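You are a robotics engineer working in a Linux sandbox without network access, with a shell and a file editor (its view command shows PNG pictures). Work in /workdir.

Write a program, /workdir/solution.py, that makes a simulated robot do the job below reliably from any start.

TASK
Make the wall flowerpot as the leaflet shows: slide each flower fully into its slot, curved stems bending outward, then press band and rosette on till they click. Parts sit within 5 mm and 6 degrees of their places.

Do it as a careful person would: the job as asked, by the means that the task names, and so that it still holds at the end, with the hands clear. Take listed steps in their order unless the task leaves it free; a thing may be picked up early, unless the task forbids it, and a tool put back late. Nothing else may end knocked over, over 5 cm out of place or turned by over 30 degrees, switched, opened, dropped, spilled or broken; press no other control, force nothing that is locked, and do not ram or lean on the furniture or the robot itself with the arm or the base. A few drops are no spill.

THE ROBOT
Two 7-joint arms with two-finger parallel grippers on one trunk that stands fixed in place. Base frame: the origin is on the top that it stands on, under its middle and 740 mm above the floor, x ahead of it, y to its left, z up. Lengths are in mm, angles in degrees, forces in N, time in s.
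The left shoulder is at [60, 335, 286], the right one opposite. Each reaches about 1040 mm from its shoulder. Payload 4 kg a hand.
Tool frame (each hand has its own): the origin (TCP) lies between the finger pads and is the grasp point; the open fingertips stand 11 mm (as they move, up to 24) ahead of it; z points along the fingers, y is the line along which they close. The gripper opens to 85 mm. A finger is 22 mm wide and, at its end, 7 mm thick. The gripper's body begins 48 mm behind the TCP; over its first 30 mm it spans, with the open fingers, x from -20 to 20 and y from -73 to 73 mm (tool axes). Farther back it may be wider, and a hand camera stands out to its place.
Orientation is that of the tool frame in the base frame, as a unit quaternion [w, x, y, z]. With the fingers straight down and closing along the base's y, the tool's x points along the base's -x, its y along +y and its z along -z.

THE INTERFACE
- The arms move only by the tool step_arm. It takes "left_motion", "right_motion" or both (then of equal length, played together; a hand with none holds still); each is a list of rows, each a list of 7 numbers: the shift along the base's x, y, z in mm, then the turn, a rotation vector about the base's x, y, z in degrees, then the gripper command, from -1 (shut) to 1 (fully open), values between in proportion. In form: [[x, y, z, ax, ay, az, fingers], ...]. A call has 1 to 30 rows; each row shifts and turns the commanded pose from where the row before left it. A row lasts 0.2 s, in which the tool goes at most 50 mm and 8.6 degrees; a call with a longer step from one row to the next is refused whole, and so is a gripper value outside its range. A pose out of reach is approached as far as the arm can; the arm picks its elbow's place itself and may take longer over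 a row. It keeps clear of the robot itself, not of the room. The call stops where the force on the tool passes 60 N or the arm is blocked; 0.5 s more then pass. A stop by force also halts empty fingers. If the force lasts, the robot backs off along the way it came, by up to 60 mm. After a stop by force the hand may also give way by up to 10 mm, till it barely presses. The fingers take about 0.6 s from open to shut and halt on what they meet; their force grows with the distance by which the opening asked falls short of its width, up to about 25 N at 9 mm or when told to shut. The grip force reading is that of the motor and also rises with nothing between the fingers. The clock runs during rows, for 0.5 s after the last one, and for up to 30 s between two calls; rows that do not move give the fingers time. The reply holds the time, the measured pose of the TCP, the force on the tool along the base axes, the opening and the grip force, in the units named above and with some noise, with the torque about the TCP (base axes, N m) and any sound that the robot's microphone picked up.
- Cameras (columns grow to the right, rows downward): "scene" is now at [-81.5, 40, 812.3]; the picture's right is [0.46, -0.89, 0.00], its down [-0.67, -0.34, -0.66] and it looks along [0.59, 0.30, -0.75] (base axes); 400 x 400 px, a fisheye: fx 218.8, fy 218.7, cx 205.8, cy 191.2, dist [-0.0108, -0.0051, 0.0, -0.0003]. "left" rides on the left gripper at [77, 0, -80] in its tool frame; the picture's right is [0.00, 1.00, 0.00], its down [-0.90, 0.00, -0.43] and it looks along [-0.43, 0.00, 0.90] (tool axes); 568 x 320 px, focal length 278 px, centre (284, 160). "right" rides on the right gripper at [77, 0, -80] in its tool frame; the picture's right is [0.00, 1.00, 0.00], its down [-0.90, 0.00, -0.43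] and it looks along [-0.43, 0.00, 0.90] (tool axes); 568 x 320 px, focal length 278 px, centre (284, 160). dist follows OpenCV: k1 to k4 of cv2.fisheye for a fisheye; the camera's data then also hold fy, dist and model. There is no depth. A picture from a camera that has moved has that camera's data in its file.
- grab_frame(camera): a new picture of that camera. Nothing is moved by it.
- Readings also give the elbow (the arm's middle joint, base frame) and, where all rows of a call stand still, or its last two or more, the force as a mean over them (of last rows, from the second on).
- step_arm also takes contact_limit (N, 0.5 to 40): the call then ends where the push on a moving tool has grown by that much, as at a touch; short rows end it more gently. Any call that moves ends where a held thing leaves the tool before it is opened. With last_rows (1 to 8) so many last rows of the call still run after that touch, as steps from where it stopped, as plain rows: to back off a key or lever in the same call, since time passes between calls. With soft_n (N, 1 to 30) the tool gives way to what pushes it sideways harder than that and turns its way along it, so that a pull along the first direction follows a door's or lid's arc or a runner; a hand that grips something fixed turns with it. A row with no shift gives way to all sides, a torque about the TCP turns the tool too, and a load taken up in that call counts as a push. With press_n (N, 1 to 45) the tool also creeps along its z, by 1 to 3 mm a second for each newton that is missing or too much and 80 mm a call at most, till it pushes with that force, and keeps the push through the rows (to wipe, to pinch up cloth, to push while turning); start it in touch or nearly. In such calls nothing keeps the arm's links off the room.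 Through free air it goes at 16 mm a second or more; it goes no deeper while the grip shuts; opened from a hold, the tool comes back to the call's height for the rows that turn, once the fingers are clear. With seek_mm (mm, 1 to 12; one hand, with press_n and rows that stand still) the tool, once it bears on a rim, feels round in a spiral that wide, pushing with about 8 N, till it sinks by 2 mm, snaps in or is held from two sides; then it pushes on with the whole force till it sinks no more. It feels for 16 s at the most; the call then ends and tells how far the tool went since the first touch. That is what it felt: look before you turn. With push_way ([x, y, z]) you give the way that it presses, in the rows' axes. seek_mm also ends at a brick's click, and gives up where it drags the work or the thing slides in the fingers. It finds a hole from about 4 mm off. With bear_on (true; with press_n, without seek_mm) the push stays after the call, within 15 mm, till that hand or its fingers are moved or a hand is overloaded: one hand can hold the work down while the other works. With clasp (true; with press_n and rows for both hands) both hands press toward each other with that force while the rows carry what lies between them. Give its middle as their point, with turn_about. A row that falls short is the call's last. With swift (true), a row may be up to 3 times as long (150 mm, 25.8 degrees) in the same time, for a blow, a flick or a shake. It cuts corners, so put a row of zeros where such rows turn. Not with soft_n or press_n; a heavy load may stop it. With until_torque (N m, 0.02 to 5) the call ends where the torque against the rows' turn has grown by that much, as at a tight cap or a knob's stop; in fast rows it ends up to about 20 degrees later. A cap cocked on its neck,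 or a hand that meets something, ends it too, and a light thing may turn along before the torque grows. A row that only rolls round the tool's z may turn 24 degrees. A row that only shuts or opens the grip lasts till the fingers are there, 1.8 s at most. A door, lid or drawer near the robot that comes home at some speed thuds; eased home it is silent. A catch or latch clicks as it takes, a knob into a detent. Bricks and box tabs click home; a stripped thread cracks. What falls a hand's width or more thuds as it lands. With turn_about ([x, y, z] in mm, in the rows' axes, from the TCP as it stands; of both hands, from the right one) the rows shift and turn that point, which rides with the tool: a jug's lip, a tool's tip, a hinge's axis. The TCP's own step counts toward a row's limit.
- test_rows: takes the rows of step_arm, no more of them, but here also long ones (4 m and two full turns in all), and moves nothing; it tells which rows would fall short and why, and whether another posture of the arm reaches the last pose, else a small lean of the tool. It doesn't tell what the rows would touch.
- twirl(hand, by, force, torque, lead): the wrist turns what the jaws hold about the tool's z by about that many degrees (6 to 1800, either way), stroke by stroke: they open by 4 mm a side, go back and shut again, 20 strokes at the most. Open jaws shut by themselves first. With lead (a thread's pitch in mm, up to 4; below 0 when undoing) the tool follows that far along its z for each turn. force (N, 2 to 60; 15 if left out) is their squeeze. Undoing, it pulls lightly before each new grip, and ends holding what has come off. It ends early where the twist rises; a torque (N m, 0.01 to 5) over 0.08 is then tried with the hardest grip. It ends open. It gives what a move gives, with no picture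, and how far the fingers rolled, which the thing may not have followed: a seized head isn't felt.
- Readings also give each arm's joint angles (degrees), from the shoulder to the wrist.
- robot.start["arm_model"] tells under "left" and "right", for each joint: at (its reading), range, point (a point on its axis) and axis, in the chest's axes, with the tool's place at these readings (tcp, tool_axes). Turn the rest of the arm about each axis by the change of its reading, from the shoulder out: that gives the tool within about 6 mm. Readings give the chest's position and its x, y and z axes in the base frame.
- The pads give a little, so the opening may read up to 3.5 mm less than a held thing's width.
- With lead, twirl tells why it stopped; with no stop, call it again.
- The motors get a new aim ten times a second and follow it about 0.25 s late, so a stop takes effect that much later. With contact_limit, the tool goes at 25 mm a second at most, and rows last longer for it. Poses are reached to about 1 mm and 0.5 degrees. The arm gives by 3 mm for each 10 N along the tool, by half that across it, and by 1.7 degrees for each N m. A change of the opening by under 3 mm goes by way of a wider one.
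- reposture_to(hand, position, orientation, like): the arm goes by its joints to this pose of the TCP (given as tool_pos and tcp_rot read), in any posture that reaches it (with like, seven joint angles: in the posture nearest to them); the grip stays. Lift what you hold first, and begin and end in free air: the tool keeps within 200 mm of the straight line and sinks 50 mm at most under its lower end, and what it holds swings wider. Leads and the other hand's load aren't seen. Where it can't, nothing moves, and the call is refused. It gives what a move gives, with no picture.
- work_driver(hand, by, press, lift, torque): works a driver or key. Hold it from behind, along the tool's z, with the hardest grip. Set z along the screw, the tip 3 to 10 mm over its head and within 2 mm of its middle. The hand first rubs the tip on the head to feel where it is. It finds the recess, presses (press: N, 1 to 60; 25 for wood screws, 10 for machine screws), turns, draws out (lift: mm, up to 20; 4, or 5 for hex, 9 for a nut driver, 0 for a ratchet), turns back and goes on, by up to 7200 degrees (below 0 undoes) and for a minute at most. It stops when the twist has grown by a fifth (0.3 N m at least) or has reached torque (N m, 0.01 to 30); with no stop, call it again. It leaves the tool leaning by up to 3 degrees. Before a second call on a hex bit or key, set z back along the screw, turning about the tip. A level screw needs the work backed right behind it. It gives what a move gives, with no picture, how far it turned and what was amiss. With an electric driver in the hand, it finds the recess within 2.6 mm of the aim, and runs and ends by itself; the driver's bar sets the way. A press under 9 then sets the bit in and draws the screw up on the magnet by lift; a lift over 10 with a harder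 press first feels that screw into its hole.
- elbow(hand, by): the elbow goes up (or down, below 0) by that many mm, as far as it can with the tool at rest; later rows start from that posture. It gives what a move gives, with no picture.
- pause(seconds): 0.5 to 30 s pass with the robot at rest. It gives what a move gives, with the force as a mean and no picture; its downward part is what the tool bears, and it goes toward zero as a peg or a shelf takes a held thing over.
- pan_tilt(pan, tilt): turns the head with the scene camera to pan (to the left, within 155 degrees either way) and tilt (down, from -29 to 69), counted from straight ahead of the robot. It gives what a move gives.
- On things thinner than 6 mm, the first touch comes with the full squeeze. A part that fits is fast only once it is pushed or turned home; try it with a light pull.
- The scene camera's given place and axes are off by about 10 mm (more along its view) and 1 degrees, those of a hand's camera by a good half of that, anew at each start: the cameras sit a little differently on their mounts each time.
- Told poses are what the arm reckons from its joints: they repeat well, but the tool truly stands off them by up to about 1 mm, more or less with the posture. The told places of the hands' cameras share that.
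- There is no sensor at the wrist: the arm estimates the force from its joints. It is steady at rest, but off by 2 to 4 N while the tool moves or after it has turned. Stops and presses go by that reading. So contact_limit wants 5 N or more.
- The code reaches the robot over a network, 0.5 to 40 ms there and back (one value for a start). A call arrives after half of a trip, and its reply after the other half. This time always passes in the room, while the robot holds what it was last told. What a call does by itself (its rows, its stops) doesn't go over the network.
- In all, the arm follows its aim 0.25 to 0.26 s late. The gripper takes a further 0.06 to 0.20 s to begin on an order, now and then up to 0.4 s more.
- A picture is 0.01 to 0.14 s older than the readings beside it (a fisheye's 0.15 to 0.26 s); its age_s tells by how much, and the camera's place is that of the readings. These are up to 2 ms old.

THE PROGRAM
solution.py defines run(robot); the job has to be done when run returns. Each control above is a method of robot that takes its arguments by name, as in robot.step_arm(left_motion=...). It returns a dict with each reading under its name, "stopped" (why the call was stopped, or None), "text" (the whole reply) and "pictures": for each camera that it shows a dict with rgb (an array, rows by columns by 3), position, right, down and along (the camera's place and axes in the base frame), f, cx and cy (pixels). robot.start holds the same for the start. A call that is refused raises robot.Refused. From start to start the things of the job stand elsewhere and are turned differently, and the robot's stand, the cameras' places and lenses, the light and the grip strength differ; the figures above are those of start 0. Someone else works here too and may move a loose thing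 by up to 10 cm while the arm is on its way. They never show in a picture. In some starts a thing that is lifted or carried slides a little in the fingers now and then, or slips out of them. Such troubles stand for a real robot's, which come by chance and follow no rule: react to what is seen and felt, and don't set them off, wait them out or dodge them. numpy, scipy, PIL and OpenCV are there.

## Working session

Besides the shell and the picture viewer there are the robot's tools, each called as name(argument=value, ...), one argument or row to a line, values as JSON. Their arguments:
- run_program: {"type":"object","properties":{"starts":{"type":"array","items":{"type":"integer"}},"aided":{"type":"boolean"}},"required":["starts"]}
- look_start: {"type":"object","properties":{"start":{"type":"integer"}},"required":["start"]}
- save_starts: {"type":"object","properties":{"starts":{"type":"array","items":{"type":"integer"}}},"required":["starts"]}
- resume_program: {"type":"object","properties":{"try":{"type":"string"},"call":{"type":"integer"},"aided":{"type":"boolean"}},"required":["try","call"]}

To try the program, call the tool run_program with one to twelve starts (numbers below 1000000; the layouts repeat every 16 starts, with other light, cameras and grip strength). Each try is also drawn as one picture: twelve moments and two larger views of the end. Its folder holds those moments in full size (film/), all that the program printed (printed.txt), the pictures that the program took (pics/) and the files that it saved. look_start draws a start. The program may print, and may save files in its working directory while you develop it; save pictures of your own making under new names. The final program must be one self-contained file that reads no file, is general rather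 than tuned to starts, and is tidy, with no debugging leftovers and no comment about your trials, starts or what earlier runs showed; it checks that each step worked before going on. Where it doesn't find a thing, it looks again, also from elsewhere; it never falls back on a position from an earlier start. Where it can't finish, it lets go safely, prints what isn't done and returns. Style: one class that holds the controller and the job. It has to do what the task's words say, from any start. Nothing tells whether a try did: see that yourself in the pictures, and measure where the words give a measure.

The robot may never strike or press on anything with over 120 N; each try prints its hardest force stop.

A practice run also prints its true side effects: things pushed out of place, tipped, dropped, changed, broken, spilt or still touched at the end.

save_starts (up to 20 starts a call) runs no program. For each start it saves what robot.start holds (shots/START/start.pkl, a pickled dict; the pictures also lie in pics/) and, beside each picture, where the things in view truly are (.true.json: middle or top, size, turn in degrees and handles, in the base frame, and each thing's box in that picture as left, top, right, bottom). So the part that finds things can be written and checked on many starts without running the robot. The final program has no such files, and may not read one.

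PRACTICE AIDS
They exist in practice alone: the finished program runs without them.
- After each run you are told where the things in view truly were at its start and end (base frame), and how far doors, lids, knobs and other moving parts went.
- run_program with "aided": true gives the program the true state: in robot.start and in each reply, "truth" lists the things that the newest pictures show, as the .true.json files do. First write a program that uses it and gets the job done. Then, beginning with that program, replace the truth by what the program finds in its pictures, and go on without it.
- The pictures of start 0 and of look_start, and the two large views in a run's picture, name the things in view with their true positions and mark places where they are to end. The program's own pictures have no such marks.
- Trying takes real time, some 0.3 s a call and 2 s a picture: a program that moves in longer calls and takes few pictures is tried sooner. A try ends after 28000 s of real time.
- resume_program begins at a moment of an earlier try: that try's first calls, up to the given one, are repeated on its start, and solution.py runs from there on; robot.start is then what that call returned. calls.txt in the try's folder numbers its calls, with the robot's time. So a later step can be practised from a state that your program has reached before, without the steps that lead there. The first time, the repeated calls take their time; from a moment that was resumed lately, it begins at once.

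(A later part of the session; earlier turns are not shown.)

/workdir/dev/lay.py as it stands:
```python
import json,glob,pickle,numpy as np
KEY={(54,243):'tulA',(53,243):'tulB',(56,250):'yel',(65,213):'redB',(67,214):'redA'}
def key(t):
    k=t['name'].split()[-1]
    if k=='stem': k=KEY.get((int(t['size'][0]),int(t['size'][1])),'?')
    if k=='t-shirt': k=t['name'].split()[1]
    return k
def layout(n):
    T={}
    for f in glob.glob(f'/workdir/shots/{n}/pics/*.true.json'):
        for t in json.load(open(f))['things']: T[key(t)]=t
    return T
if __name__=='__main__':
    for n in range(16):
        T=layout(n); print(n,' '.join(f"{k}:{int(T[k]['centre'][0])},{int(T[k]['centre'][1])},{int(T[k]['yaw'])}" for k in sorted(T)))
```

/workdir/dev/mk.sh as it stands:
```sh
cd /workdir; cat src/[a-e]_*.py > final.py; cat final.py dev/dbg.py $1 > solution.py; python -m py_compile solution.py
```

```bash
cd /workdir && cat src/d_plan.py
```

```text
# ---------------------------------------------------------------- grips

LIFT, HOVER, LEAF_AT = 65, 60, 100


def grip(x, y, heading, lean, width, opening, floor=0):
    """A grip in a part's frame: the fingertips come down around (x, y), to 3 mm above the floor."""
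    stance = np.array([x, y, heading, floor + 3 + 11 * abs(np.sin(np.radians(lean))), lean])
    stance[[0, 1, 3]] -= fingertips(width) * tool_axes(stance)[:, 2]
    corners = lattice((-12, 0, 12), np.outer((1, -1), opening / 2 + np.array([0, 7, 14])).ravel())
    return {"stance": stance, "width": width, "opening": opening, "at": x,
            "footprint": placed(corners, (x, y, heading))}


def shank_grips(name, leans):
    """Grips just short of the leaf; a positive lean tips the wrist toward the flower's head."""
    return [grip((84 if SLOTS[name] == 0 else 77) - 0.25 * max(lean, 0), 0, heading, lean * sign, 12, 26)
            for lean in leans for heading, sign in ((0, 1), (180, -1))]


def neck_grips(name, leans):
    """Grips between leaf and head, near the point where the flower balances."""
    x, y, bend, width = {0: (149, 0, 0, 12), 16: (136, 2.6, 4.6, 12), 32: (144.5, 9.5, 23, 24)}[abs(SLOTS[name])]
    side = np.sign(SLOTS[name])
    return [grip(x - 0.12 * lean, y * side, bend * side + heading, lean * sign, width, width + 12)
            for lean in leans for heading, sign in ((0, 1), (180, -1))]


GRIPS = {name: neck_grips(name, (0, 20, -20)) for name in SLOTS}
SHANK_GRIPS = {name: shank_grips(name, (0, 20, -20)) for name in SLOTS}
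GRIPS["pot"] = [grip(*CENTRE_PEG[:2], heading, lean, 6, 30, PLATE - 1.5)
                for lean in (0, 12, -12) for heading in range(0, 360, 45)]
GRIPS["band"] = [grip(-3, 0, heading, lean, 27, 44) for lean in (0, 20, -20) for heading in (90, -90)]
GRIPS["rosette"] = [grip(0, 0, heading, lean, 39, 56) for lean in (0, 20, -20) for heading in range(18, 360, 36)]
HOLDS = np.array([grip(-38, 0, way + heading, lean * sign, 0, 0, PLATE - 3)["stance"] for lean in (20, 35)
                  for way in (180, 140, 220, 100, 260) for heading, sign in ((0, 1), (180, -1))])


# ---------------------------------------------------------------- the table

CELL, CORNER, CELLS = 10, np.array([-200, -900]), (90, 220)
LEVELS = np.arange(0, 301, 30)


def cell_of(points):
    index = np.rint((points[..., :2] - CORNER) / CELL).astype(int)
    return np.clip(index[..., 0], 0, CELLS[0] - 1), np.clip(index[..., 1], 0, CELLS[1] - 1)


def chart_table(views, poses):
    """The table's front edge, and at each level the distance to what stands there besides the parts.

    Nothing reaches up to a point through which some view sees the bare table. The chart also holds where the
    parts lie, the stances that the arms turn out not to reach, and the leeway by which a plan may cut its margins.
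    """
    cells = lattice(*map(np.arange, CELLS)) * CELL + CORNER
    bodies = np.vstack([placed(PARTS[name]["body"], pose) for name, pose in poses.items()])
    clear = np.zeros((len(LEVELS), len(cells)), bool)
    for view in views:
        bare = (view["label"] == TABLE).astype(np.uint8)
        for height in (0, 15, 30):
            for u, v in project(view, np.c_[bodies, np.full(len(bodies), height)]):
                cv2.circle(bare, (round(u), round(v)), 7, 1, -1)
        bare = cv2.morphologyEx(cv2.medianBlur(bare, 7), cv2.MORPH_OPEN, np.ones((11, 11), np.uint8))
        for k, level in enumerate(LEVELS):
            clear[k] |= label_at({"label": bare}, project(view, np.c_[cells, np.full(len(cells), level)])) == 1
    clear, (x, y) = np.logical_or.accumulate(clear).reshape(-1, *CELLS), cells.T.reshape(2, *CELLS)
    among = (y[0] > bodies[:, 1].min()) & (y[0] < bodies[:, 1].max())
    edge = np.percentile(np.where(ndimage.binary_opening(clear[0], np.ones((9, 1))), x, 0).max(0)[among], 30)
    end = bodies[:, 1].max() + 10
    clear |= (x >= edge - CELL) | ((y > end) & (x > 100))
    for cx, cy, radius in COLUMNS:
        clear &= np.hypot(x - cx, y - cy) > radius
    return {"edge": edge, "end": end, "poses": poses, "barred": {hand: [] for hand in SIDE}, "leeway": 0,
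            "room": np.array([ndimage.distance_transform_edt(level) * CELL - CELL / 2 for level in clear])}


def room(table, points, height=0):
    """How far points at a height are from what stands on the table."""
    level = np.clip(height / LEVELS[1], 0, len(LEVELS) - 1).astype(int)
    return table["room"][(level, *cell_of(points))] + 0.9 * table["leeway"]


def support(table, name, poses):
    """How far a part's weight bears inside the table's front edge and its end."""
    points = placed([BALANCE[name]] if name in SLOTS else 0.8 * PARTS[name]["body"][::4], poses)
    return ((table["edge"], table["end"]) - points).min((-1, -2))


def fits_on_table(table, name, poses):
    body = placed(PARTS[name]["body"][::4], poses)
    return ((support(table, name, poses) > 18 - table["leeway"] / 2) & (room(table, body).min(-1) > 15)
            & (body[..., 1].max(-1) < table["end"] + table["leeway"]))


def attainable(table, hand, stances):
    """Which stances the arm can take, clear of the room and of the other arm at rest."""
    stances, leeway = np.asarray(stances, float), table["leeway"]
    fine = np.array(posture(hand, stances, leeway)[1])
    for barred in table["barred"][hand]:
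        fine &= (np.abs(wrap(stances - barred, np.array([1e4, 1e4, 360, 1e4, 360]))) > (20, 20, 12, 20, 4)).any(-1)
    if fine.any():
        balls = arm_balls(hand, stances[fine])
        body = balls[:, 1:len(HAND_BALLS)]
        other = arm_balls(OTHER_HAND[hand], rest(OTHER_HAND[hand]))
        to_columns = np.linalg.norm(balls[:, :len(HAND_BALLS), None, :2] - COLUMNS[:, :2], axis=-1)
        fine[fine] = (((room(table, body, body[..., 2] - 0.7 * body[..., 3]) - body[..., 3]).min(-1) > 5)
                      & (to_columns - HAND_BALLS[:, 3:] > KEEP_OUT - leeway / 2).all((-1, -2))
                      & (gap_between(balls, other) > 18 - leeway))
    return fine


def can_grip(table, hand, grip, poses):
    stances = stance_at(poses, grip["stance"])
    fine = attainable(table, hand, stances) & (room(table, placed(grip["footprint"], poses)).min(-1) > 0)
    fine[fine] = attainable(table, hand, aloft(stances[fine]))
    return fine


# ---------------------------------------------------------------- planning

def work_zone(pot, name):
    """The points of the table that the step with this part needs for itself."""
    if name not in SLOTS:
        return placed(1.03 * PARTS["pot"]["body"], pot)
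    shape = np.vstack([PARTS[name]["body"][::2], GRIPS[name][0]["footprint"], shank_grips(name, [0])[0]["footprint"]])
    radii = np.linspace(SEATED, mouth_radius(name, 6) + 10, 6)
    return np.concatenate([placed(shape, in_lane(pot, name, radius)) for radius in radii], -2)


def in_the_way(points, poses, margin):
    tree = cKDTree(points)
    return [name for name, pose in poses.items() if tree.query(placed(PARTS[name]["body"], pose))[0].min() < margin]


def lane_view(pot, name, heading):
    """Stances from which both the pot and the flower in its lane are seen."""
    middle = in_lane(pot, name, 185)
    return viewpoints(middle, [heading], (15, 5, 25, -5), 300)


def plan_slide(table, pot, name, held=True):
    """The best way to slide a flower in while the other hand holds the pot down (or else rests), or None."""
    holds, best = stance_at(pot, HOLDS), None
    ends = np.array([lane_start(pot, name), in_lane(pot, name, SEATED)])
    for hand, holder in OTHER_HAND.items():
        reached = attainable(table, holder, np.array([holds, aloft(holds)])).all(0)
        usable = holds[reached] if held else rest(holder)[None]
        if not len(usable):
            continue
        holder_balls = arm_balls(holder, usable)
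        for shank, neck in zip(shank_grips(name, (0, 15)), neck_grips(name, (0, 15))):
            if not (can_grip(table, hand, shank, ends).all() and can_grip(table, hand, neck, ends[1:]).all()):
                continue
            stances = np.vstack([stance_at(ends, shank["stance"]), stance_at(ends[1:], neck["stance"])])
            views = lane_view(pot, name, stances[0, 2])
            views = views[attainable(table, hand, views)]
            if not len(views) or np.ptp(posture(hand, stances)[0][:, 6]) > 90:
                continue
            balls = arm_balls(hand, np.vstack([stances, raised(stances, HOVER)]))
            gaps = gap_between(balls[:, None], holder_balls).min(0)
            view_gaps = gap_between(arm_balls(hand, views)[:, None],
                                    np.concatenate([holder_balls, arm_balls(holder, aloft(usable))], 1))
            gaps = np.minimum(gaps, view_gaps.max(0))
            askew = np.abs(np.sin(np.radians(usable[:, 2] - pot[2])))
            merits = np.minimum(gaps, 45) - 0.5 * abs(shank["stance"][4]) - (0.2 + 0.3 * askew) * np.abs(usable[:, 4])
            k = merits.argmax()
            if gaps[k] > 18 - table["leeway"] and (best is None or merits[k] > best["merit"]):
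                best = {"hand": hand, "shank": shank, "neck": neck, "merit": merits[k],
                        "hold": HOLDS[reached][k] if held else None,
                        "view": views[(view_gaps[:, k] >= min(gaps[k], 30)).argmax()]}
    return best


def grips_at(table, name, pose, grips=GRIPS):
    """The ways to grip a part at a pose, the plainest first: (hand, grip)."""
    return [(hand, grip) for grip in grips.get(name, ()) for hand in SIDE if can_grip(table, hand, grip, pose[None])[0]]


def choose_site(table):
    """Where to build: room for all flowers, work for both hands, and few parts to move away."""
    poses = table["poses"]
    sites = np.vstack([poses["pot"], lattice(np.arange(40, table["edge"], 15), np.arange(-400, table["end"], 20),
                                             np.arange(-180, 180, 7.5))])
    sites = sites[fits_on_table(table, "pot", sites)]
    for name in SLOTS:
        sites = sites[fits_on_table(table, name, lane_start(sites, name))]
        sites = sites[fits_on_table(table, name, in_lane(sites, name, SEATED))]
    for name in SLOTS:
        sites = sites[np.any([np.any([posture(hand, stance_at(in_lane(sites, name, 110), shank["stance"]))[1]
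                                      for shank in shank_grips(name, (0, 15))], 0)
                              & np.any([posture(holder, stance_at(sites, hold))[1] for hold in HOLDS], 0)
                              for hand, holder in OTHER_HAND.items()], 0)]
    slack = np.min([np.minimum(support(table, name, lane_start(sites, name)),
                               room(table, placed(PARTS[name]["body"][::4], lane_start(sites, name))).min(-1))
                    for name in SLOTS], 0)
    order, costs = list(PARTS), -np.minimum(slack, 50) / 20
    for k, name in enumerate(order[1:], 1):
        others = cKDTree(placed(PARTS[name]["body"], poses[name]))
        zone = np.vstack([work_zone((0, 0, 0), step)[::9] for step in order[:k]])
        costs += others.query(placed(zone, sites), distance_upper_bound=20)[0].min(-1) < 20
    found = []
    for k in np.argsort(costs):
        if len(found) >= 6 or (found and costs[k] > min(found)[0] + 0.5):
            break
        merits = []
        for name in reversed(SLOTS):
            plan = plan_slide(table, sites[k], name)
            if plan is None:
                break
            merits.append(plan["merit"])
        else:
            if all(grips_at(table, name, set_down_at(sites[k], name)) for name in PARTS):
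                found.append((costs[k] + (41 - min(merits)) / 20, k))
    return sites[min(found)[1]] if found else None


def between(start, end, share):
    """Stances on the straight way from one to another, turning the short way round."""
    change = end - start
    change[..., 2] = wrap(change[..., 2])
    return start[..., None, :] + share[:, None] * change[..., None, :]


def plan_way(table, hand, name, grip, start, goal):
    """Stances through which a lifted part stays over the table and clear of what stands on it, or None.

    The head of a flower held by its shank may trail on the table, and so has to go round the other parts.
    """
    trails, body = name in SLOTS and grip["at"] < LEAF_AT, PARTS[name]["body"][::4]
    others = cKDTree(np.vstack([placed(PARTS[n]["body"], pose) for n, pose in table["poses"].items() if n != name]))
    first, last = raised(stance_at([start, goal], grip["stance"]), LIFT)
    grid = lattice(np.arange(100, table["edge"], 35), np.arange(-400, table["end"], 50), np.arange(-180, 180, 30))
    stops = np.vstack([first, np.c_[grid, np.tile(first[3:], (len(grid), 1))]])
    stops = stops[posture(hand, stops, table["leeway"])[1] | (np.arange(len(stops)) == 0)]
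    lengths = sum(np.hypot(*(stops - end)[:, :2].T) + np.abs(wrap((stops - end)[:, 2])) for end in (first, last))
    lengths[0] = 0
    in_hand = relative(grip["stance"], (0, 0, 0))
    for batch in np.split(stops[np.argsort(lengths)], (1, 30, 100, 200, 400, 700))[:-1]:
        share = np.linspace(0, 1, 16)
        ways = np.concatenate([between(first, batch, share), between(batch, last, share)], 1)
        loads = compose(ways[..., :3], in_hand)
        slack = np.minimum(room(table, placed(body, loads), 0 if trails else LIFT).min(-1), support(table, name, loads))
        fine = ((slack >= np.minimum(15, slack[:, [0, -1]].min(-1, keepdims=True) - 1)).all(-1)
                & (np.abs(np.diff(posture(hand, ways)[0][..., 6])) < 60).all(-1))
        if trails:
            fine &= (others.query(placed(body[body[:, 0] > LEAF_AT], loads[:, 1:]))[0] > 12).all((-1, -2))
        fine[fine] = attainable(table, hand, ways[fine]).all(-1)
        if fine.any():
            return np.array([first, batch[fine.argmax()], last])
    return None


def grips_for(table, name, grips):
    """The ways to pick a part up where it lies, or None: (hand, grip, parts under the fingers)."""
    others = dict(table["poses"])
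    pose = others.pop(name)
    ways = [(hand, grip, in_the_way(placed(grip["footprint"], pose), others, 5))
            for hand, grip in grips_at(table, name, pose, grips)]
    return sorted(ways, key=lambda way: len(way[2])) or None


def plan_carry(table, name, start, goal, ways):
    """How to take a part to a goal in one go, or None."""
    for hand, grip, *_ in ways:
        if can_grip(table, hand, grip, goal[None])[0]:
            way = plan_way(table, hand, name, grip, start, goal)
            if way is not None:
                return {"hand": hand, "grip": grip, "goal": goal, "way": way}
    return None


def plan_parking(table, name, reserved, final, ways):
    """How to put a part down at a free spot from which it can later be taken to its final pose, or None."""
    poses, taken = table["poses"], np.zeros(CELLS, bool)
    for points in reserved + [placed(PARTS[n]["body"], pose) for n, pose in poses.items() if n != name]:
        taken[cell_of(points)] = True
    free = ndimage.distance_transform_edt(~ndimage.binary_closing(taken)) * CELL
    turns = [0] if name == "rosette" else np.arange(-180, 180, 15)
    spots = lattice(np.arange(20, table["edge"] + 20, 20), np.arange(-500, table["end"], 20),
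                    poses[name][2] + np.array(turns))
    spots = spots[fits_on_table(table, name, spots) & (support(table, name, spots) > 35)]
    shape = np.vstack([PARTS[name]["body"][::3], GRIPS[name][0]["footprint"]])
    slack = free[cell_of(placed(shape, spots))].min(-1)
    costs = (np.hypot(*(spots - poses[name])[:, :2].T) + np.abs(wrap(spots[:, 2] - poses[name][2]))
             - 12 * np.minimum(slack, 40))
    spots = spots[slack >= 20][np.argsort(costs[slack >= 20])]
    onward = grips_at(table, name, final)
    for batch in np.split(spots, range(200, len(spots), 200)) if ways and onward else ():
        for options in (ways, onward):
            batch = batch[np.any([can_grip(table, *option[:2], batch) for option in options], 0)]
        for spot in batch[:40:5]:
            if plan_carry(table, name, spot, final, [way for way in onward if can_grip(table, *way, spot[None])[0]]):
                plan = plan_carry(table, name, poses[name], spot, ways)
                if plan:
                    return plan
    return None
```

```bash
cd /workdir && cat src/b_vision.py; cat dev/dbg.py; cat dev/sum.sh dev/lg.sh dev/err.py
```

```text
# ---------------------------------------------------------------- vision

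LEAST_SCORE = {"band": 0.42, "rosette": 0.75}


def aimed(view, mount):
    """The view with the error of the camera's mount (shift, rotation vector) taken into account."""
    eye, axes = view["told"]
    return dict(view, eye=eye + axes @ mount[:3],
                axes=axes @ Rotation.from_rotvec(mount[3:], degrees=True).as_matrix())


def project(view, points):
    local = (points - view["eye"]) @ view["axes"]
    return local[..., :2] / np.maximum(local[..., 2:], 1) * view["f"] + view["centre"]


def unproject(view, pixels, height):
    """Where the rays through pixels meet a level plane."""
    rays = np.c_[(pixels - view["centre"]) / view["f"], np.ones(len(pixels))] @ view["axes"].T
    return view["eye"] + rays * ((height - view["eye"][2]) / np.minimum(rays[:, 2], -0.05))[:, None]


def label_at(view, pixels):
    rows, columns = view["label"].shape
    u, v = np.rint(pixels[..., 0]).astype(int), np.rint(pixels[..., 1]).astype(int)
    inside = (u >= 0) & (u < columns) & (v >= 0) & (v < rows)
    return np.where(inside, view["label"][np.clip(v, 0, rows - 1), np.clip(u, 0, columns - 1)], HIDDEN)


def colour_labels(rgb, pixels_per_mm):
    """Names each pixel's colour, with the grey of the table as the neutral point."""
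    log = np.log(rgb + 6)
    a, b, light = log[..., 0] - log[..., 1], log[..., 2] - log[..., 1], log[..., 1]
    grey = (np.abs(a - 0.02) < 0.13) & (np.abs(b + 0.08) < 0.11) & (light > 3.9)
    a0, b0, light0 = [np.median(c[grey]) for c in (a, b, light)] if grey.sum() > 3000 else (0.02, -0.08, 4.6)
    hue, saturation = np.degrees(np.arctan2(b - b0, a - a0)), np.hypot(a - a0, b - b0)

    def relief(operation, size):
        return cv2.morphologyEx(light, operation, np.ones((int(size * pixels_per_mm) | 1,) * 2, np.uint8))

    label = np.full(light.shape, OTHER, np.uint8)
    label[(saturation < 0.08) & (np.abs(light - light0 + 0.2) < 0.5)] = TABLE
    label[(relief(cv2.MORPH_BLACKHAT, 14) > 0.55) & (saturation < 0.7)] = BLACK
    label[(hue > -55) & (hue < -8) & (saturation > 0.13) & (saturation < 0.7) & (light < light0 - 0.2)] = BROWN
    label[(relief(cv2.MORPH_TOPHAT, 50) > 0.25) & (saturation < 0.3) & (light > light0 + 0.15)] = WHITE
    for colour, low, high, least in ((RED, -20, 9, 0.5), (PINK, 9, 40, 0.35), (YELLOW, -105, -69, 0.6),
                                     (ORANGE, -69, -40, 0.75), (GREEN, -180, -120, 0.2)):
        label[(hue > low) & (hue <= high) & (saturation > least)] = colour
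    return label


def fingertips(opening):
    """How far the fingertips stand ahead of the TCP."""
    return 24.2 - 13.2 * (opening / 85) ** 2.4


def hiding(view, solids):
    """The view with all that lies behind some convex solids (arrays of points) marked as hidden."""
    label = view["label"].copy()
    for points in solids:
        if ((points - view["eye"]) @ view["axes"][:, 2]).min() > 10:
            cv2.fillConvexPoly(label, cv2.convexHull(np.rint(project(view, points)).astype(np.int32)), HIDDEN)
    return dict(view, label=label)


def make_view(shot, mount):
    """A hand camera's picture with its geometry and colour labels; the robot itself is masked out."""
    picture, (tcp, tool), opening = shot["picture"], shot["tool"], shot["opening"]
    axes = Rotation.from_matrix(np.array([picture[k] for k in ("right", "down", "along")]).T).as_matrix()
    view = aimed({"hand": shot["hand"], "told": (np.array(picture["position"], float), axes), "f": picture["f"],
                  "centre": np.array([picture["cx"], picture["cy"]]) - 0.5,
                  "rgb": cv2.GaussianBlur(picture["rgb"].astype(np.float32), (0, 0), 0.7)}, mount)
    view["label"] = colour_labels(view["rgb"], view["f"] * -axes[2, 2] / (view["eye"][2] - 20))
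    inner, tip = opening / 2 - 1, fingertips(opening) + 1
    pad = [(x, y, z) for x in (-12, 12) for y, z in ((inner, tip), (inner + 9, tip), (inner, tip - 60),
                                                     (inner + 17, tip - 25), (inner + 24, tip - 60))]
    links = [(x, y, z) for x in (-20, 20) for y, z in ((inner + 4, tip - 42), (inner + 25, tip - 42),
                                                       (5, -60), (70, -60))]
    fingers = [tcp + (np.array(corners) * (1, side, 1)) @ tool.T for corners in (pad, links) for side in (1, -1)]
    sphere = unit(lattice(*[(-1, -0.4, 0.4, 1)] * 3))
    return hiding(view, fingers + [ball[:3] + ball[3] * sphere for ball in shot["robot"]])


def agreement(view, name, poses, lift=0):
    """For each pose: how well the part's colours agree with the picture, and how much of it is in view."""
    part = PARTS[name]
    found = label_at(view, project(view, placed(part["spots"][:, :3] + (0, 0, lift), poses)))
    found = np.where((found == BROWN) & (part["spots"][:, 3] == BLACK), BLACK, found)
    seen = (found != HIDDEN) @ part["weight"]
    hits = (found == part["spots"][:, 3]) @ part["weight"]
    around = label_at(view, project(view, placed(part["halo"][:, :3] + (0, 0, lift), poses)))
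    spill = (around == part["halo"][:, 3]).sum(-1) / np.maximum((around != HIDDEN).sum(-1), 10)
    total = part["weight"].sum()
    return hits / (0.8 * seen + 0.2 * total) - 0.5 * spill, seen / total


def find_edges(view, name, pose, reach, lift=0):
    """Looks across the part's outline for its edges. Rows: pixel, model point, normal, height."""
    rim = PARTS[name]["rim"]
    points, normals = placed(rim[:, :2], pose), placed(rim[:, 2:4], (0, 0, pose[2]))
    facing = ((view["eye"][:2] - points) * normals).sum(1) > 0
    height = np.where(facing, rim[:, 4], rim[:, 5]) + lift
    usable = ~np.isnan(height)
    rim, points, normals, height = rim[usable], points[usable], normals[usable], height[usable]
    pixels = project(view, np.c_[points, height])
    across = (project(view, np.c_[points + normals[:, ::-1] * (-1, 1), height]) - pixels)[:, ::-1] * (1, -1)
    across /= np.maximum(np.linalg.norm(across, axis=1, keepdims=True), 1e-6)
    scale = ((project(view, np.c_[points + normals, height]) - pixels) * across).sum(1)
    across *= np.sign(scale)[:, None]
    span = np.maximum(reach * np.abs(scale), 2.0)
    steps = np.arange(-np.ceil(min(span.max(), 40)) - 3, np.ceil(min(span.max(), 40)) + 3.1, 0.5)
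    line = (pixels[:, None] + steps[:, None] * across[:, None]).astype(np.float32)
    profile = cv2.remap(view["rgb"], line[..., 0], line[..., 1], cv2.INTER_LINEAR, borderMode=cv2.BORDER_REPLICATE)
    slope = np.linalg.norm(np.roll(profile, -2, 1) - np.roll(profile, 2, 1), axis=2)
    found = label_at(view, line)
    found = np.where((found == BROWN) & (rim[:, 6:] == BLACK), BLACK, found)
    inner, outer = np.roll(found, 4, 1), np.roll(found, -4, 1)
    good = ((inner == rim[:, 6:]) & (outer != rim[:, 6:]) & (outer != HIDDEN) & (np.abs(steps) <= span[:, None])
            & (slope >= np.roll(slope, 1, 1)) & (slope > np.roll(slope, -1, 1)) & (slope > 10))
    best = (good * slope * np.exp(-(steps / span[:, None]) ** 2)).argmax(1)
    k = np.flatnonzero(good.any(1))
    before, peak, after = (slope[k, best[k] + d] for d in (-1, 0, 1))
    offset = steps[best[k]] + 0.25 * (before - after) / (before - 2 * peak + after)
    return np.c_[pixels[k] + offset[:, None] * across[k], rim[k, :4], height[k]]


def edge_errors(view, edges, pose):
    """Distance of each found edge from the model's, and its derivative by the pose."""
    seen = unproject(view, edges[:, :2], edges[:, 6])[:, :2]
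    points, normals = placed(edges[:, 2:4], pose), placed(edges[:, 4:6], (0, 0, pose[2]))
    turn = np.radians(edges[:, 2] * edges[:, 5] - edges[:, 3] * edges[:, 4])
    return ((seen - points) * normals).sum(1), np.c_[normals, turn]


def refine(view, name, pose, lift=0, reaches=(6, 3, 1.5, 1.5)):
    """Fits a part's outline to the picture, starting from a pose near the true one."""
    pose, spread = np.array(pose, float), np.inf
    for reach in reaches:
        edges = find_edges(view, name, pose, reach, lift)
        if len(edges) < 12:
            break
        for _ in range(3):
            errors, slopes = edge_errors(view, edges, pose)
            weighted = slopes.T / (1 + (errors / (0.3 * reach)) ** 2)
            inverse = np.linalg.inv(weighted @ slopes + np.diag([0.05, 0.05, 0.01]))
            pose += inverse @ weighted @ errors
        distance = np.linalg.norm(view["eye"] - (*compose(pose, (*PARTS[name]["anchor"], 0))[:2], lift))
        spread = np.sqrt(inverse[0, 0] + inverse[1, 1]) * distance / view["f"]
    score, seen = agreement(view, name, pose, lift)
    return {"pose": pose, "score": score, "seen": seen, "spread": spread, "edges": edges}


def search(view, name, centre, headings, shifts, lift=0):
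    """The best fit of a part whose main colour patch lies near a point."""
    anchor = (*-PARTS[name]["anchor"], 0)
    tried = lattice(centre[0] + shifts, centre[1] + shifts, headings)
    best = tried[agreement(view, name, compose(tried, anchor), lift)[0].argmax()]
    tried = best + lattice(np.arange(-3, 4, 1.5), np.arange(-3, 4, 1.5), np.arange(-3, 4, 1.5))
    scores = agreement(view, name, compose(tried, anchor), lift)[0]
    return refine(view, name, compose(tried[scores > scores.max() - 0.02].mean(0), anchor), lift)


def lies_on_table(view, contour):
    """Whether there is bare table around a colour patch, as there is not around those printed on the leaflet."""
    ring = np.zeros_like(view["label"])
    cv2.drawContours(ring, [contour], 0, 1, 25)
    cv2.drawContours(ring, [contour], 0, 0, cv2.FILLED)
    around = view["label"][ring > 0]
    return (around == TABLE).sum() > 0.15 * (around != HIDDEN).sum()


def detect(view, names):
    """Finds parts that lie on the table, by their main colour patch: {name: fit}."""
    fits = {}
    for colour in {PARTS[name]["colour"] for name in names}:
        mask = np.isin(view["label"], (YELLOW, ORANGE) if colour == YELLOW else colour).astype(np.uint8)
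        for contour in cv2.findContours(mask, cv2.RETR_EXTERNAL, cv2.CHAIN_APPROX_SIMPLE)[0]:
            if cv2.contourArea(contour) < 40 or not lies_on_table(view, contour):
                continue
            rivals = []
            for name in (n for n in names if PARTS[n]["colour"] == colour):
                outline = unproject(view, contour[:, 0].astype(float), PARTS[name]["top"])
                moments = cv2.moments(outline[:, :2].astype(np.float32))
                if 0.4 < moments["m00"] / PARTS[name]["area"] < 2.4:
                    centre = np.array([moments["m10"], moments["m01"]]) / moments["m00"]
                    headings = np.arange(0, 36 if name == "rosette" else 360, 4)
                    shifts = np.arange(-16, 17, 8) if name == "pot" else np.arange(-5, 6, 5)
                    rivals.append((search(view, name, centre, headings, shifts), name))
            if rivals:
                fit, name = max(rivals, key=lambda rival: rival[0]["score"])
                if fit["score"] > fits.get(name, {"score": 0.3})["score"]:
                    fits[name] = fit
    return fits


def best_poses(sightings):
    """For each part, its pose in the best of the sightings (view, name, fit)."""
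    ranked = sorted(sightings, key=lambda sighting: sighting[2]["score"] - 0.1 * sighting[2]["spread"])
    return {name: fit["pose"] for _, name, fit in ranked}


def calibrate(sightings, mounts):
    """Solves for the mount errors with which all sightings (view, name, fit) agree on where the parts lie."""
    poses, tracks = [], []
    for view, name, fit in sorted(sightings, key=lambda sighting: sighting[2]["spread"]):
        same = [k for k, (other, pose) in enumerate(poses) if other == name and near(pose, fit["pose"], 40, 8)]
        if not same:
            poses.append((name, fit["pose"]))
        scale = view["f"] / np.linalg.norm(view["eye"] - (*fit["pose"][:2], 0))
        tracks.append((view, fit["edges"], same[0] if same else len(poses) - 1, scale))

    def errors(unknowns):
        mount = dict(zip(mounts, unknowns[:12].reshape(2, 6)))
        return [scale * edge_errors(aimed(view, mount[view["hand"]]), edges, unknowns[12:].reshape(-1, 3)[k])[0]
                for view, edges, k, scale in tracks]

    unknowns = np.concatenate([*mounts.values(), *(pose for _, pose in poses)])
    for _ in range(2):
        unknowns = least_squares(lambda x: np.concatenate(errors(x) + [x[:12] * np.tile([0.3] * 3 + [3] * 3, 2)]),
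                                 unknowns, loss="soft_l1", f_scale=0.4, max_nfev=30, ftol=1e-5).x
        misfit = np.array([np.median(np.abs(e)) for e in errors(unknowns)])
        tracks = [track for track, m in zip(tracks, misfit) if m < 3 * np.median(misfit) + 0.2]
    return dict(zip(mounts, unknowns[:12].reshape(2, 6)))


def follow(view, name, pose, lift=0):
    """The best fit of a part that is expected within some 15 mm and 10 degrees of a pose."""
    centre = placed([PARTS[name]["anchor"]], pose)[0]
    fits = [refine(view, name, pose, lift),
            search(view, name, centre, pose[2] + np.arange(-12, 13, 3), np.arange(-16, 17, 4), lift)]
    return fits[1] if fits[1]["score"] > fits[0]["score"] + 0.04 else fits[0]


def rummage(view, name, pose, others):
    """Roughly where a part lies that has fallen near a pose, maybe onto the others (name, pose, height)."""
    label = view["label"].copy()
    for other, place, height in others:
        within = hiding(view, [solid(other, place, height)])["label"] == HIDDEN
        label[within & np.isin(label, PARTS[other]["spots"][:, 3])] = HIDDEN
    middle, shifts = PARTS[name]["body"].mean(0), np.arange(-120, 121, 10)
    x, y = placed([middle], pose)[0]
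    tried = compose(lattice(x + shifts, y + shifts, np.arange(0, PERIOD.get(name, 360), 6)), (*-middle, 0))
    scores = [agreement(dict(view, label=label), name, batch, 15)[0] for batch in np.array_split(tried, 30)]
    return tried[np.concatenate(scores).argmax()]


def is_sound(fit):
    return fit["score"] > 0.5 and fit["seen"] > 0.2 and fit["spread"] < 1.5


# ---- practice-only logging
import pickle, time, traceback
_f = open('log.txt', 'w'); _n = [0, 0]; _depth = [0]
def _fmt(x):
    if isinstance(x, np.ndarray): return '[' + ' '.join(f'{v:.1f}' for v in x.ravel()[:15]) + ']'
    if isinstance(x, (float, np.floating)): return f'{x:.2f}'
    if isinstance(x, dict): return '{' + ' '.join(f'{k}={_fmt(v)}' for k, v in x.items() if k in ('hand', 'goal', 'stance', 'grip', 'hold', 'merit', 'pose', 'score', 'seen', 'spread', 'crowding', 'left', 'right')) + '}'
    return str(x)
def LOG(*a): print('  ' * _depth[0] + ' '.join(map(_fmt, a)), file=_f, flush=True)
class _R:
    def __init__(s, r): s.r = r; s.start = r.start; s.Refused = r.Refused; s.truth = None
    def __getattr__(s, k):
        def call(**kw):
            try: o = getattr(s.r, k)(**kw)
            except s.r.Refused as e: LOG('REFUSED', k, kw.get('position'), e); raise
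            _n[1] += 1
            if k == 'grab_frame': s.truth = o.get('truth'); return o
            h = kw.get('hand') or ('left' if 'left_motion' in kw else 'right')
            ex = {'text': o['text'][:500]} if 'seek_mm' in kw else {q: v for q, v in o.items() if q not in s.start and q != 'truth' and 'mean force' not in q and 'joints allow' not in q and 'still press' not in q and 'stopped in' not in q}
            LOG('.', _n[1], k[:4], h[0], o['clock'], o[h + '_tool_pos'], 'F', o[h + '_wrist_force'], 'op', o[h + '_opening'], *[f'{q}={v}' for q, v in kw.items() if q in ('contact_limit', 'press_n', 'seek_mm')], *(['STOP', o['stopped'].split('): ')[-1][:45]] if o['stopped'] else []), *([str(ex)] if ex else []))
            return o
        return call
def _trace(name):
    g = getattr(Florist, name)
    def w(self, *a, **k):
        LOG('>', name, *a); _depth[0] += 1
        if name == 'advance': pickle.dump({q: v for q, v in self.__dict__.items() if q not in ('robot', 'state')}, open(f'state{_n[1]}.pkl', 'wb')); LOG('@call', _n[1])
        try: r = g(self, *a, **k)
        except (InterruptedError, LookupError) as e:
            if name == 'advance': LOG('SETBACK', repr(e), *([traceback.format_exc()] if type(e) not in (InterruptedError, LookupError) else []))
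            raise
        finally: _depth[0] -= 1
        if name == 'review': LOG('REVIEW pot', self.poses['pot'], *[f'{k[:1]}{k.split()[1][:1]} {_fmt(self.offset(k))}{self.error(k):.1f}' for k in SLOTS], *[f'{k} {_fmt(relative(self.goal(k), self.poses[k]))}' for k in self.clicked])
        if r is not None and name != 'advance': LOG('<', name, r)
        if name == 'survey': LOG('mounts', self.mounts, 'edge', self.table['edge'], *[f'{k} {_fmt(v)}' for k, v in self.poses.items()])
        if name == 'watch_lane': LOG('OFFSET', a[0], self.offset(a[0]), 'pot', self.poses['pot'])
        return r
    setattr(Florist, name, w)
for _k in 'survey find take carry put_down hold_pot watch_lane slide_in press_on put_aside advance bring review straighten push let_go take_back aim_at_pegs snug_up lift_off sight_stray'.split():
    if hasattr(Florist, _k): _trace(_k)
_go = Florist.go_along
def _g(self, hand, way):
    _go(self, hand, way)
    if TILT:
        T = self.robot.r.grab_frame(camera=hand).get('truth') or []; _n[1] += 1
        LOG('TILT', self.load['name'], self.load['grip']['stance'], 'gf', self.state[hand + '_grip_force'], *[(t['name'][:7], t['centre'][2], t['tilt']) for t in T if t['centre'][2] > 42 and t['name'] != 'leaflet'])
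Florist.go_along = _g; TILT = False
_shoot = Florist.shoot
def _s(self, hand):
    shot = _shoot(self, hand); nm = f'p{_n[0]:03d}'; _n[0] += 1
    pickle.dump({'shot': shot, 'mount': self.mounts[hand], 'truth': self.robot.truth, 'poses': dict(self.poses)}, open(nm + '.pkl', 'wb')); LOG('pic', nm, hand)
    return shot
Florist.shoot = _s
_follow = follow
def follow(view, name, pose, lift=0, *a, **k):
    f = _follow(view, name, pose, lift, *a, **k); LOG('fit', name, f, 'moved', relative(pose, f['pose']), 'lift', float(lift)); return f
_run = run
def run(robot):
    try: _run(_R(robot))
    except Exception: LOG(traceback.format_exc()); print("EXC", traceback.format_exc()[-150:])
# one-line summaries: sum.sh runprefix
cd /workdir; for r in runs/$1*; do b=$(basename $r); python dev/err.py $b | cut -c1-175; echo "     straighten $(grep -c '> straighten' $r/log.txt) aims $(grep -c '> aim_at' $r/log.txt) aside $(grep -c '> put_aside' $r/log.txt) refused $(grep -c REFUSED $r/log.txt) $(grep -o "SETBACK.*" $r/log.txt | sed -E "s/SETBACK InterruptedError//" | uniq -c | tr -s ' \n' ' ')"; done
# condensed log: lg.sh run [width]
grep -v "^ *pic" /workdir/runs/$1/log.txt | grep -E "> bring|> carry|> straighten|STOP|heard|False|REFUSED|Error|line [0-9]|put_aside|TRUE|SETBACK|REVIEW|take_back" | sed -E 's/^ +//; s/grip=\{stance=//' | cut -c1-${2:-170}
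# true end errors: err.py "pot x,y,yaw; then x,y,yaw of parts"  or  err.py RUN (last aided picture)
exec(open('/workdir/dev/t.py').read())
MID={'yellow aster':(125,0),'left tulip':(121.5,19.3),'right tulip':(121.5,-19.1),'left aster':(106.5,26.5),'right aster':(107,-27.5)}
def report(T):
    out=[]
    for n in SLOTS:
        if n not in T: out.append(n+' ?'); continue
        r=relative(compose(in_lane(T['pot'],n,SEATED),(*MID[n],0)),compose(T[n],(*MID[n],0)))
        out.append('%s %.1f(%.1f,%.1f,%d)'%(n[0]+n.split()[1][0],np.hypot(*r[:2]),*r[:2],round(r[2])))
    for n in ON_PEGS:
        if n in T: r=relative(compose(T['pot'],ON_PEGS[n]),T[n]); out.append('%s %.1f,%d'%(n[0],np.hypot(*r[:2]),wrap(r[2],PERIOD.get(n,360))))
    return ' '.join(out)
if __name__=='__main__':
  for run in sys.argv[1:]:
    fs=sorted(glob.glob(f'/workdir/runs/{run}/p[0-9]*.pkl')); T={}
    for f in fs[-3:]: T.update(true_poses(pickle.load(open(f,'rb'))['truth']))
    print(run,len(fs),report(T) if 'pot' in T else 'no pot',open(f'/workdir/runs/{run}/printed.txt').read().strip()[-100:])
```

```bash
cd /workdir && sh dev/lg.sh 035_start29 150 | head -40; sh dev/mk.sh; cmp final.py solution.py; tail -5 solution.py; awk 'length>120' final.py | wc -l; sed -n 1,60p dev/t.py
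```

```text
> carry right aster {hand=left [139.5 -6.4 -23.0 28.9 -20.0]} goal=[104.3 527.0 12.3]}
TRUE ('slotted f', [204.0, 524.0, 19.0], -13.0, 'tilt', 0, [0.0, 38.0]) ('aster ste', [104.0, 616.0, 11.0], 20.0, 'tilt', 0, [0.0, 22.0]) ('tulip ste'
> put_aside right aster
> carry right aster {hand=left [149.5 -12.6 -23.0 28.9 20.0]} goal=[100.0 440.0 -19.7]}
    f = _follow(view, name, pose, lift, *a, **k); LOG('fit', name, f, 'moved', relative(pose, f['pose']), 'lift', float(lift)); return f
_run = run
def run(robot):
    try: _run(_R(robot))
    except Exception: LOG(traceback.format_exc()); print("EXC", traceback.format_exc()[-150:])
0
import sys,glob,pickle,time,os,types
sys.path.insert(0,'/workdir/dev')
for f in sorted(glob.glob('/workdir/src/[a-d]_*.py')): exec(compile(open(f).read(),f,'exec'))
np.set_printoptions(suppress=True,linewidth=200,precision=2)
NAME={'yel':'yellow aster','tulA':'left tulip','tulB':'right tulip','redB':'left aster','redA':'right aster','flowerpot':'pot','band':'band','rosette':'rosette'}
TIPB={'yel':(0,-125),'redB':(26.5,-106.5),'redA':(-27.5,-107),'tulA':(19.3,-121.5),'tulB':(-19.1,-121.5),'band':(0,3)}
from lay import key as tkey
def true_poses(things):
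    out={}
    for t in things or []:
        k=tkey(t)
        if k in NAME: out[NAME[k]]=compose((*t['centre'][:2],t['yaw']),(*TIPB.get(k,(0,0)),90))
    return out
def q2R(q): return Rotation.from_quat([*q[1:],q[0]]).as_matrix()
def loadv(f,mount=None,hand=None):
    d=pickle.load(open(f,'rb'))
    if 'shot' in d: shot=d['shot']
    else:
        s=d['state']; p=d['pic']; h=hand or min(('left','right'),key=lambda h:np.linalg.norm(np.subtract(s[h+'_tool_pos'],p['position'])))
        B=[COLUMN_BALLS]+[np.c_[np.linspace(shoulder(k),s[k+'_elbow'],7),np.full(7,56)] for k in SIDE]
        shot=dict(hand=h,picture=p,tool=(np.array(s[h+'_tool_pos']),q2R(s[h+'_tcp_rot'])),opening=s[h+'_opening'],robot=np.vstack(B))
    if mount is None: mount=d.get('mount',np.zeros(6))
    if isinstance(mount,dict): mount=mount[shot['hand']]
    v=make_view(shot,mount); v['truth']=true_poses(d.get('truth')); v['d']=d; return v
PAL=np.array([(0,0,90),(120,120,120),(255,0,0),(255,100,200),(255,230,0),(255,130,0),(0,200,0),(130,70,20),(255,255,255),(0,0,0),(0,90,90)],np.uint8)
def draw(v,fits={},lab=True,s=1):
    im=(255*(v['rgb']/255)**.7).astype(np.uint8); im=cv2.resize(im,None,fx=s,fy=s,interpolation=cv2.INTER_CUBIC)
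    hid=cv2.resize((v['label']==HIDDEN).astype(np.uint8),None,fx=s,fy=s,interpolation=0); im[cv2.morphologyEx(hid,cv2.MORPH_GRADIENT,np.ones((2,2)))>0]=(0,160,160)
    for n,f in fits.items():
        e=f['edges']; err=edge_errors(v,e,f['pose'])[0] if len(e) else []
        for (x,y),r in zip((e[:,:2]+.5)*s,err): cv2.circle(im,(int(x),int(y)),0 if s<2 else 1,(0,255,255) if abs(r)<.7 else (255,0,255),-1)
        x,y=project(v,np.r_[f['pose'][:2],15])*s
        cv2.putText(im,f"{n[:7]} {f['score']:.2f}",(int(np.clip(x,0,480*s)),int(np.clip(y,10,315*s))),0,.4,(255,255,0))
    return np.hstack([im,cv2.resize(PAL[v['label']],None,fx=s,fy=s,interpolation=0)]) if lab else im
def sheet(ims,cols,out='/tmp/m.png'):
    ims=list(ims); ims+=[ims[0]*0]*(-len(ims)%cols)
    cv2.imwrite(out,np.vstack([np.hstack(ims[i:i+cols]) for i in range(0,len(ims),cols)])[:,:,::-1])
COL={RED:(220,0,0),PINK:(255,100,200),YELLOW:(220,190,0),WHITE:(0,150,255)}
def plot(table,poses,site=None,s=.3,txt='',extra=()):
    h=(table['room']<0).sum(0); im=np.stack([np.where(h>0,200-h*12,255)]*3,-1).astype(np.uint8)
    im=cv2.resize(im,None,fx=10*s,fy=10*s,interpolation=0); P=lambda p:(int((p[1]-CORNER[1]+5)*s),int((p[0]-CORNER[0]+5)*s))
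    cv2.line(im,P((table['edge'],-900)),P((table['edge'],table['end'])),(0,0,0))
    if site is not None:
        for n in ('pot',*SLOTS):
            for p in work_zone(site,n): cv2.circle(im,P(p),0,(120,220,120),-1)
    for n,q in poses.items():
        for p in placed(PARTS[n]['body'],q): cv2.circle(im,P(p),0,COL[PARTS[n]['colour']],-1)
    for p in extra: cv2.circle(im,P(p),1,(0,0,255),-1)
    im=np.ascontiguousarray(im[int(60*s):int(720*s),int(350*s):int(2020*s)][::-1,::-1]); cv2.putText(im,txt,(3,12),0,.4,(0,0,200)); im[-1]=0; im[:,-1]=0; return imcmp: EOF on ‘final.py’ after byte 76381, line 1497
```

```bash
cd /workdir && grep -v "^ *pic" runs/035_start29/log.txt | grep -v "^ *\. " | cut -c1-190 | head -70
```

```text
> carry right aster {hand=left grip={stance=[139.5 -6.4 -23.0 28.9 -20.0]} goal=[104.3 527.0 12.3]}
  > find left right aster [215.9 369.7 171.6 93.9 -20.0]
    fit right aster {pose=[352.8 398.5 -164.9] score=0.94 seen=1.00 spread=0.53} moved [-0.2 0.3 0.5] lift 0.00
  > take left right aster {stance=[139.5 -6.4 -23.0 28.9 -20.0]}
    fit right aster {pose=[352.1 397.7 -165.2] score=0.92 seen=0.83 spread=0.37} moved [0.9 0.5 -0.3] lift 0.00
< carry True
TRUE ('slotted f', [204.0, 524.0, 19.0], -13.0, 'tilt', 0, [0.0, 38.0]) ('aster ste', [104.0, 616.0, 11.0], 20.0, 'tilt', 0, [0.0, 22.0]) ('tulip ste', [162.0, 651.0, 11.0], 1.0, 'tilt', 0, 
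> let_go
> advance
  @call 19
  > find left right aster [241.9 550.5 349.3 93.9 -20.0]
    > sight_stray {hand=left} right aster
      fit right aster {pose=[104.6 509.9 10.4] score=0.96 seen=1.00 spread=0.34} moved [0.9 2.0 -1.6] lift 29.00
      fit right aster {pose=[104.7 509.9 10.3] score=0.96 seen=1.00 spread=0.35} moved [0.1 -0.0 -0.0] lift 29.00
    < sight_stray True
> advance
  @call 21
  > lift_off right aster
    > put_aside right aster
      > carry right aster {hand=left grip={stance=[149.5 -12.6 -23.0 28.9 20.0]} goal=[100.0 440.0 -19.7]}
        > find left right aster [254.0 524.3 -12.7 93.9 20.0]
          > sight_stray {hand=left} right aster
            fit right aster {pose=[104.5 510.0 10.3] score=0.95 seen=1.00 spread=0.32} moved [0.4 3.8 -1.7] lift 29.00
            fit right aster {pose=[104.5 510.0 10.3] score=0.95 seen=1.00 spread=0.31} moved [0.0 0.0 -0.0] lift 29.00
          < sight_stray True
        > take left right aster {stance=[149.5 -12.6 -23.0 28.9 20.0]}
          fit right aster {pose=[104.5 510.0 10.3] score=0.96 seen=0.97 spread=0.23} moved [-0.1 0.0 0.0] lift 29.00
      < carry True
      > put_down right aster {hand=left grip={stance=[149.5 -12.6 -23.0 28.9 20.0]} goal=[100.0 440.0 -19.7]}
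        > find left right aster [236.6 377.8 -42.7 89.4 20.0]
          > sight_stray {hand=left} right aster
            fit right aster {pose=[98.7 439.2 -19.8] score=0.98 seen=1.00 spread=0.34} moved [-0.6 2.5 -1.8] lift 0.00
            fit right aster {pose=[98.7 439.2 -19.8] score=0.98 seen=1.00 spread=0.34} moved [0.0 -0.0 0.0] lift 0.00
          < sight_stray True
> advance
  @call 38
  > find left pot [219.9 382.6 -22.7 177.8 15.0]
    fit pot {pose=[203.3 525.8 77.8] score=0.98 seen=1.00 spread=0.24} moved [0.2 -0.4 0.4] lift 0.00
> advance
  @call 40
  > find left yellow aster [211.0 530.8 17.3 177.8 15.0]
    fit yellow aster {pose=[206.4 526.5 77.3] score=0.95 seen=0.89 spread=0.93} moved [1.2 -3.1 -0.8] lift 0.00
> advance
  @call 42
  > find left left tulip [237.4 670.7 37.3 177.8 15.0]
    fit left tulip {pose=[183.8 529.6 91.8] score=0.95 seen=0.86 spread=1.25} moved [1.8 0.5 -2.5] lift 0.00
> advance
  @call 44
  > find left right tulip [168.2 671.2 37.3 177.8 15.0]
    fit right tulip {pose=[221.2 520.8 59.6] score=0.97 seen=0.90 spread=0.47} moved [0.3 0.1 -2.4] lift 0.00
> advance
  @call 46
  > find left left aster [303.5 645.0 377.3 177.8 15.0]
    fit left aster {pose=[164.8 524.5 109.7] score=0.94 seen=0.80 spread=0.56} moved [0.8 0.5 -0.5] lift 0.00
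```

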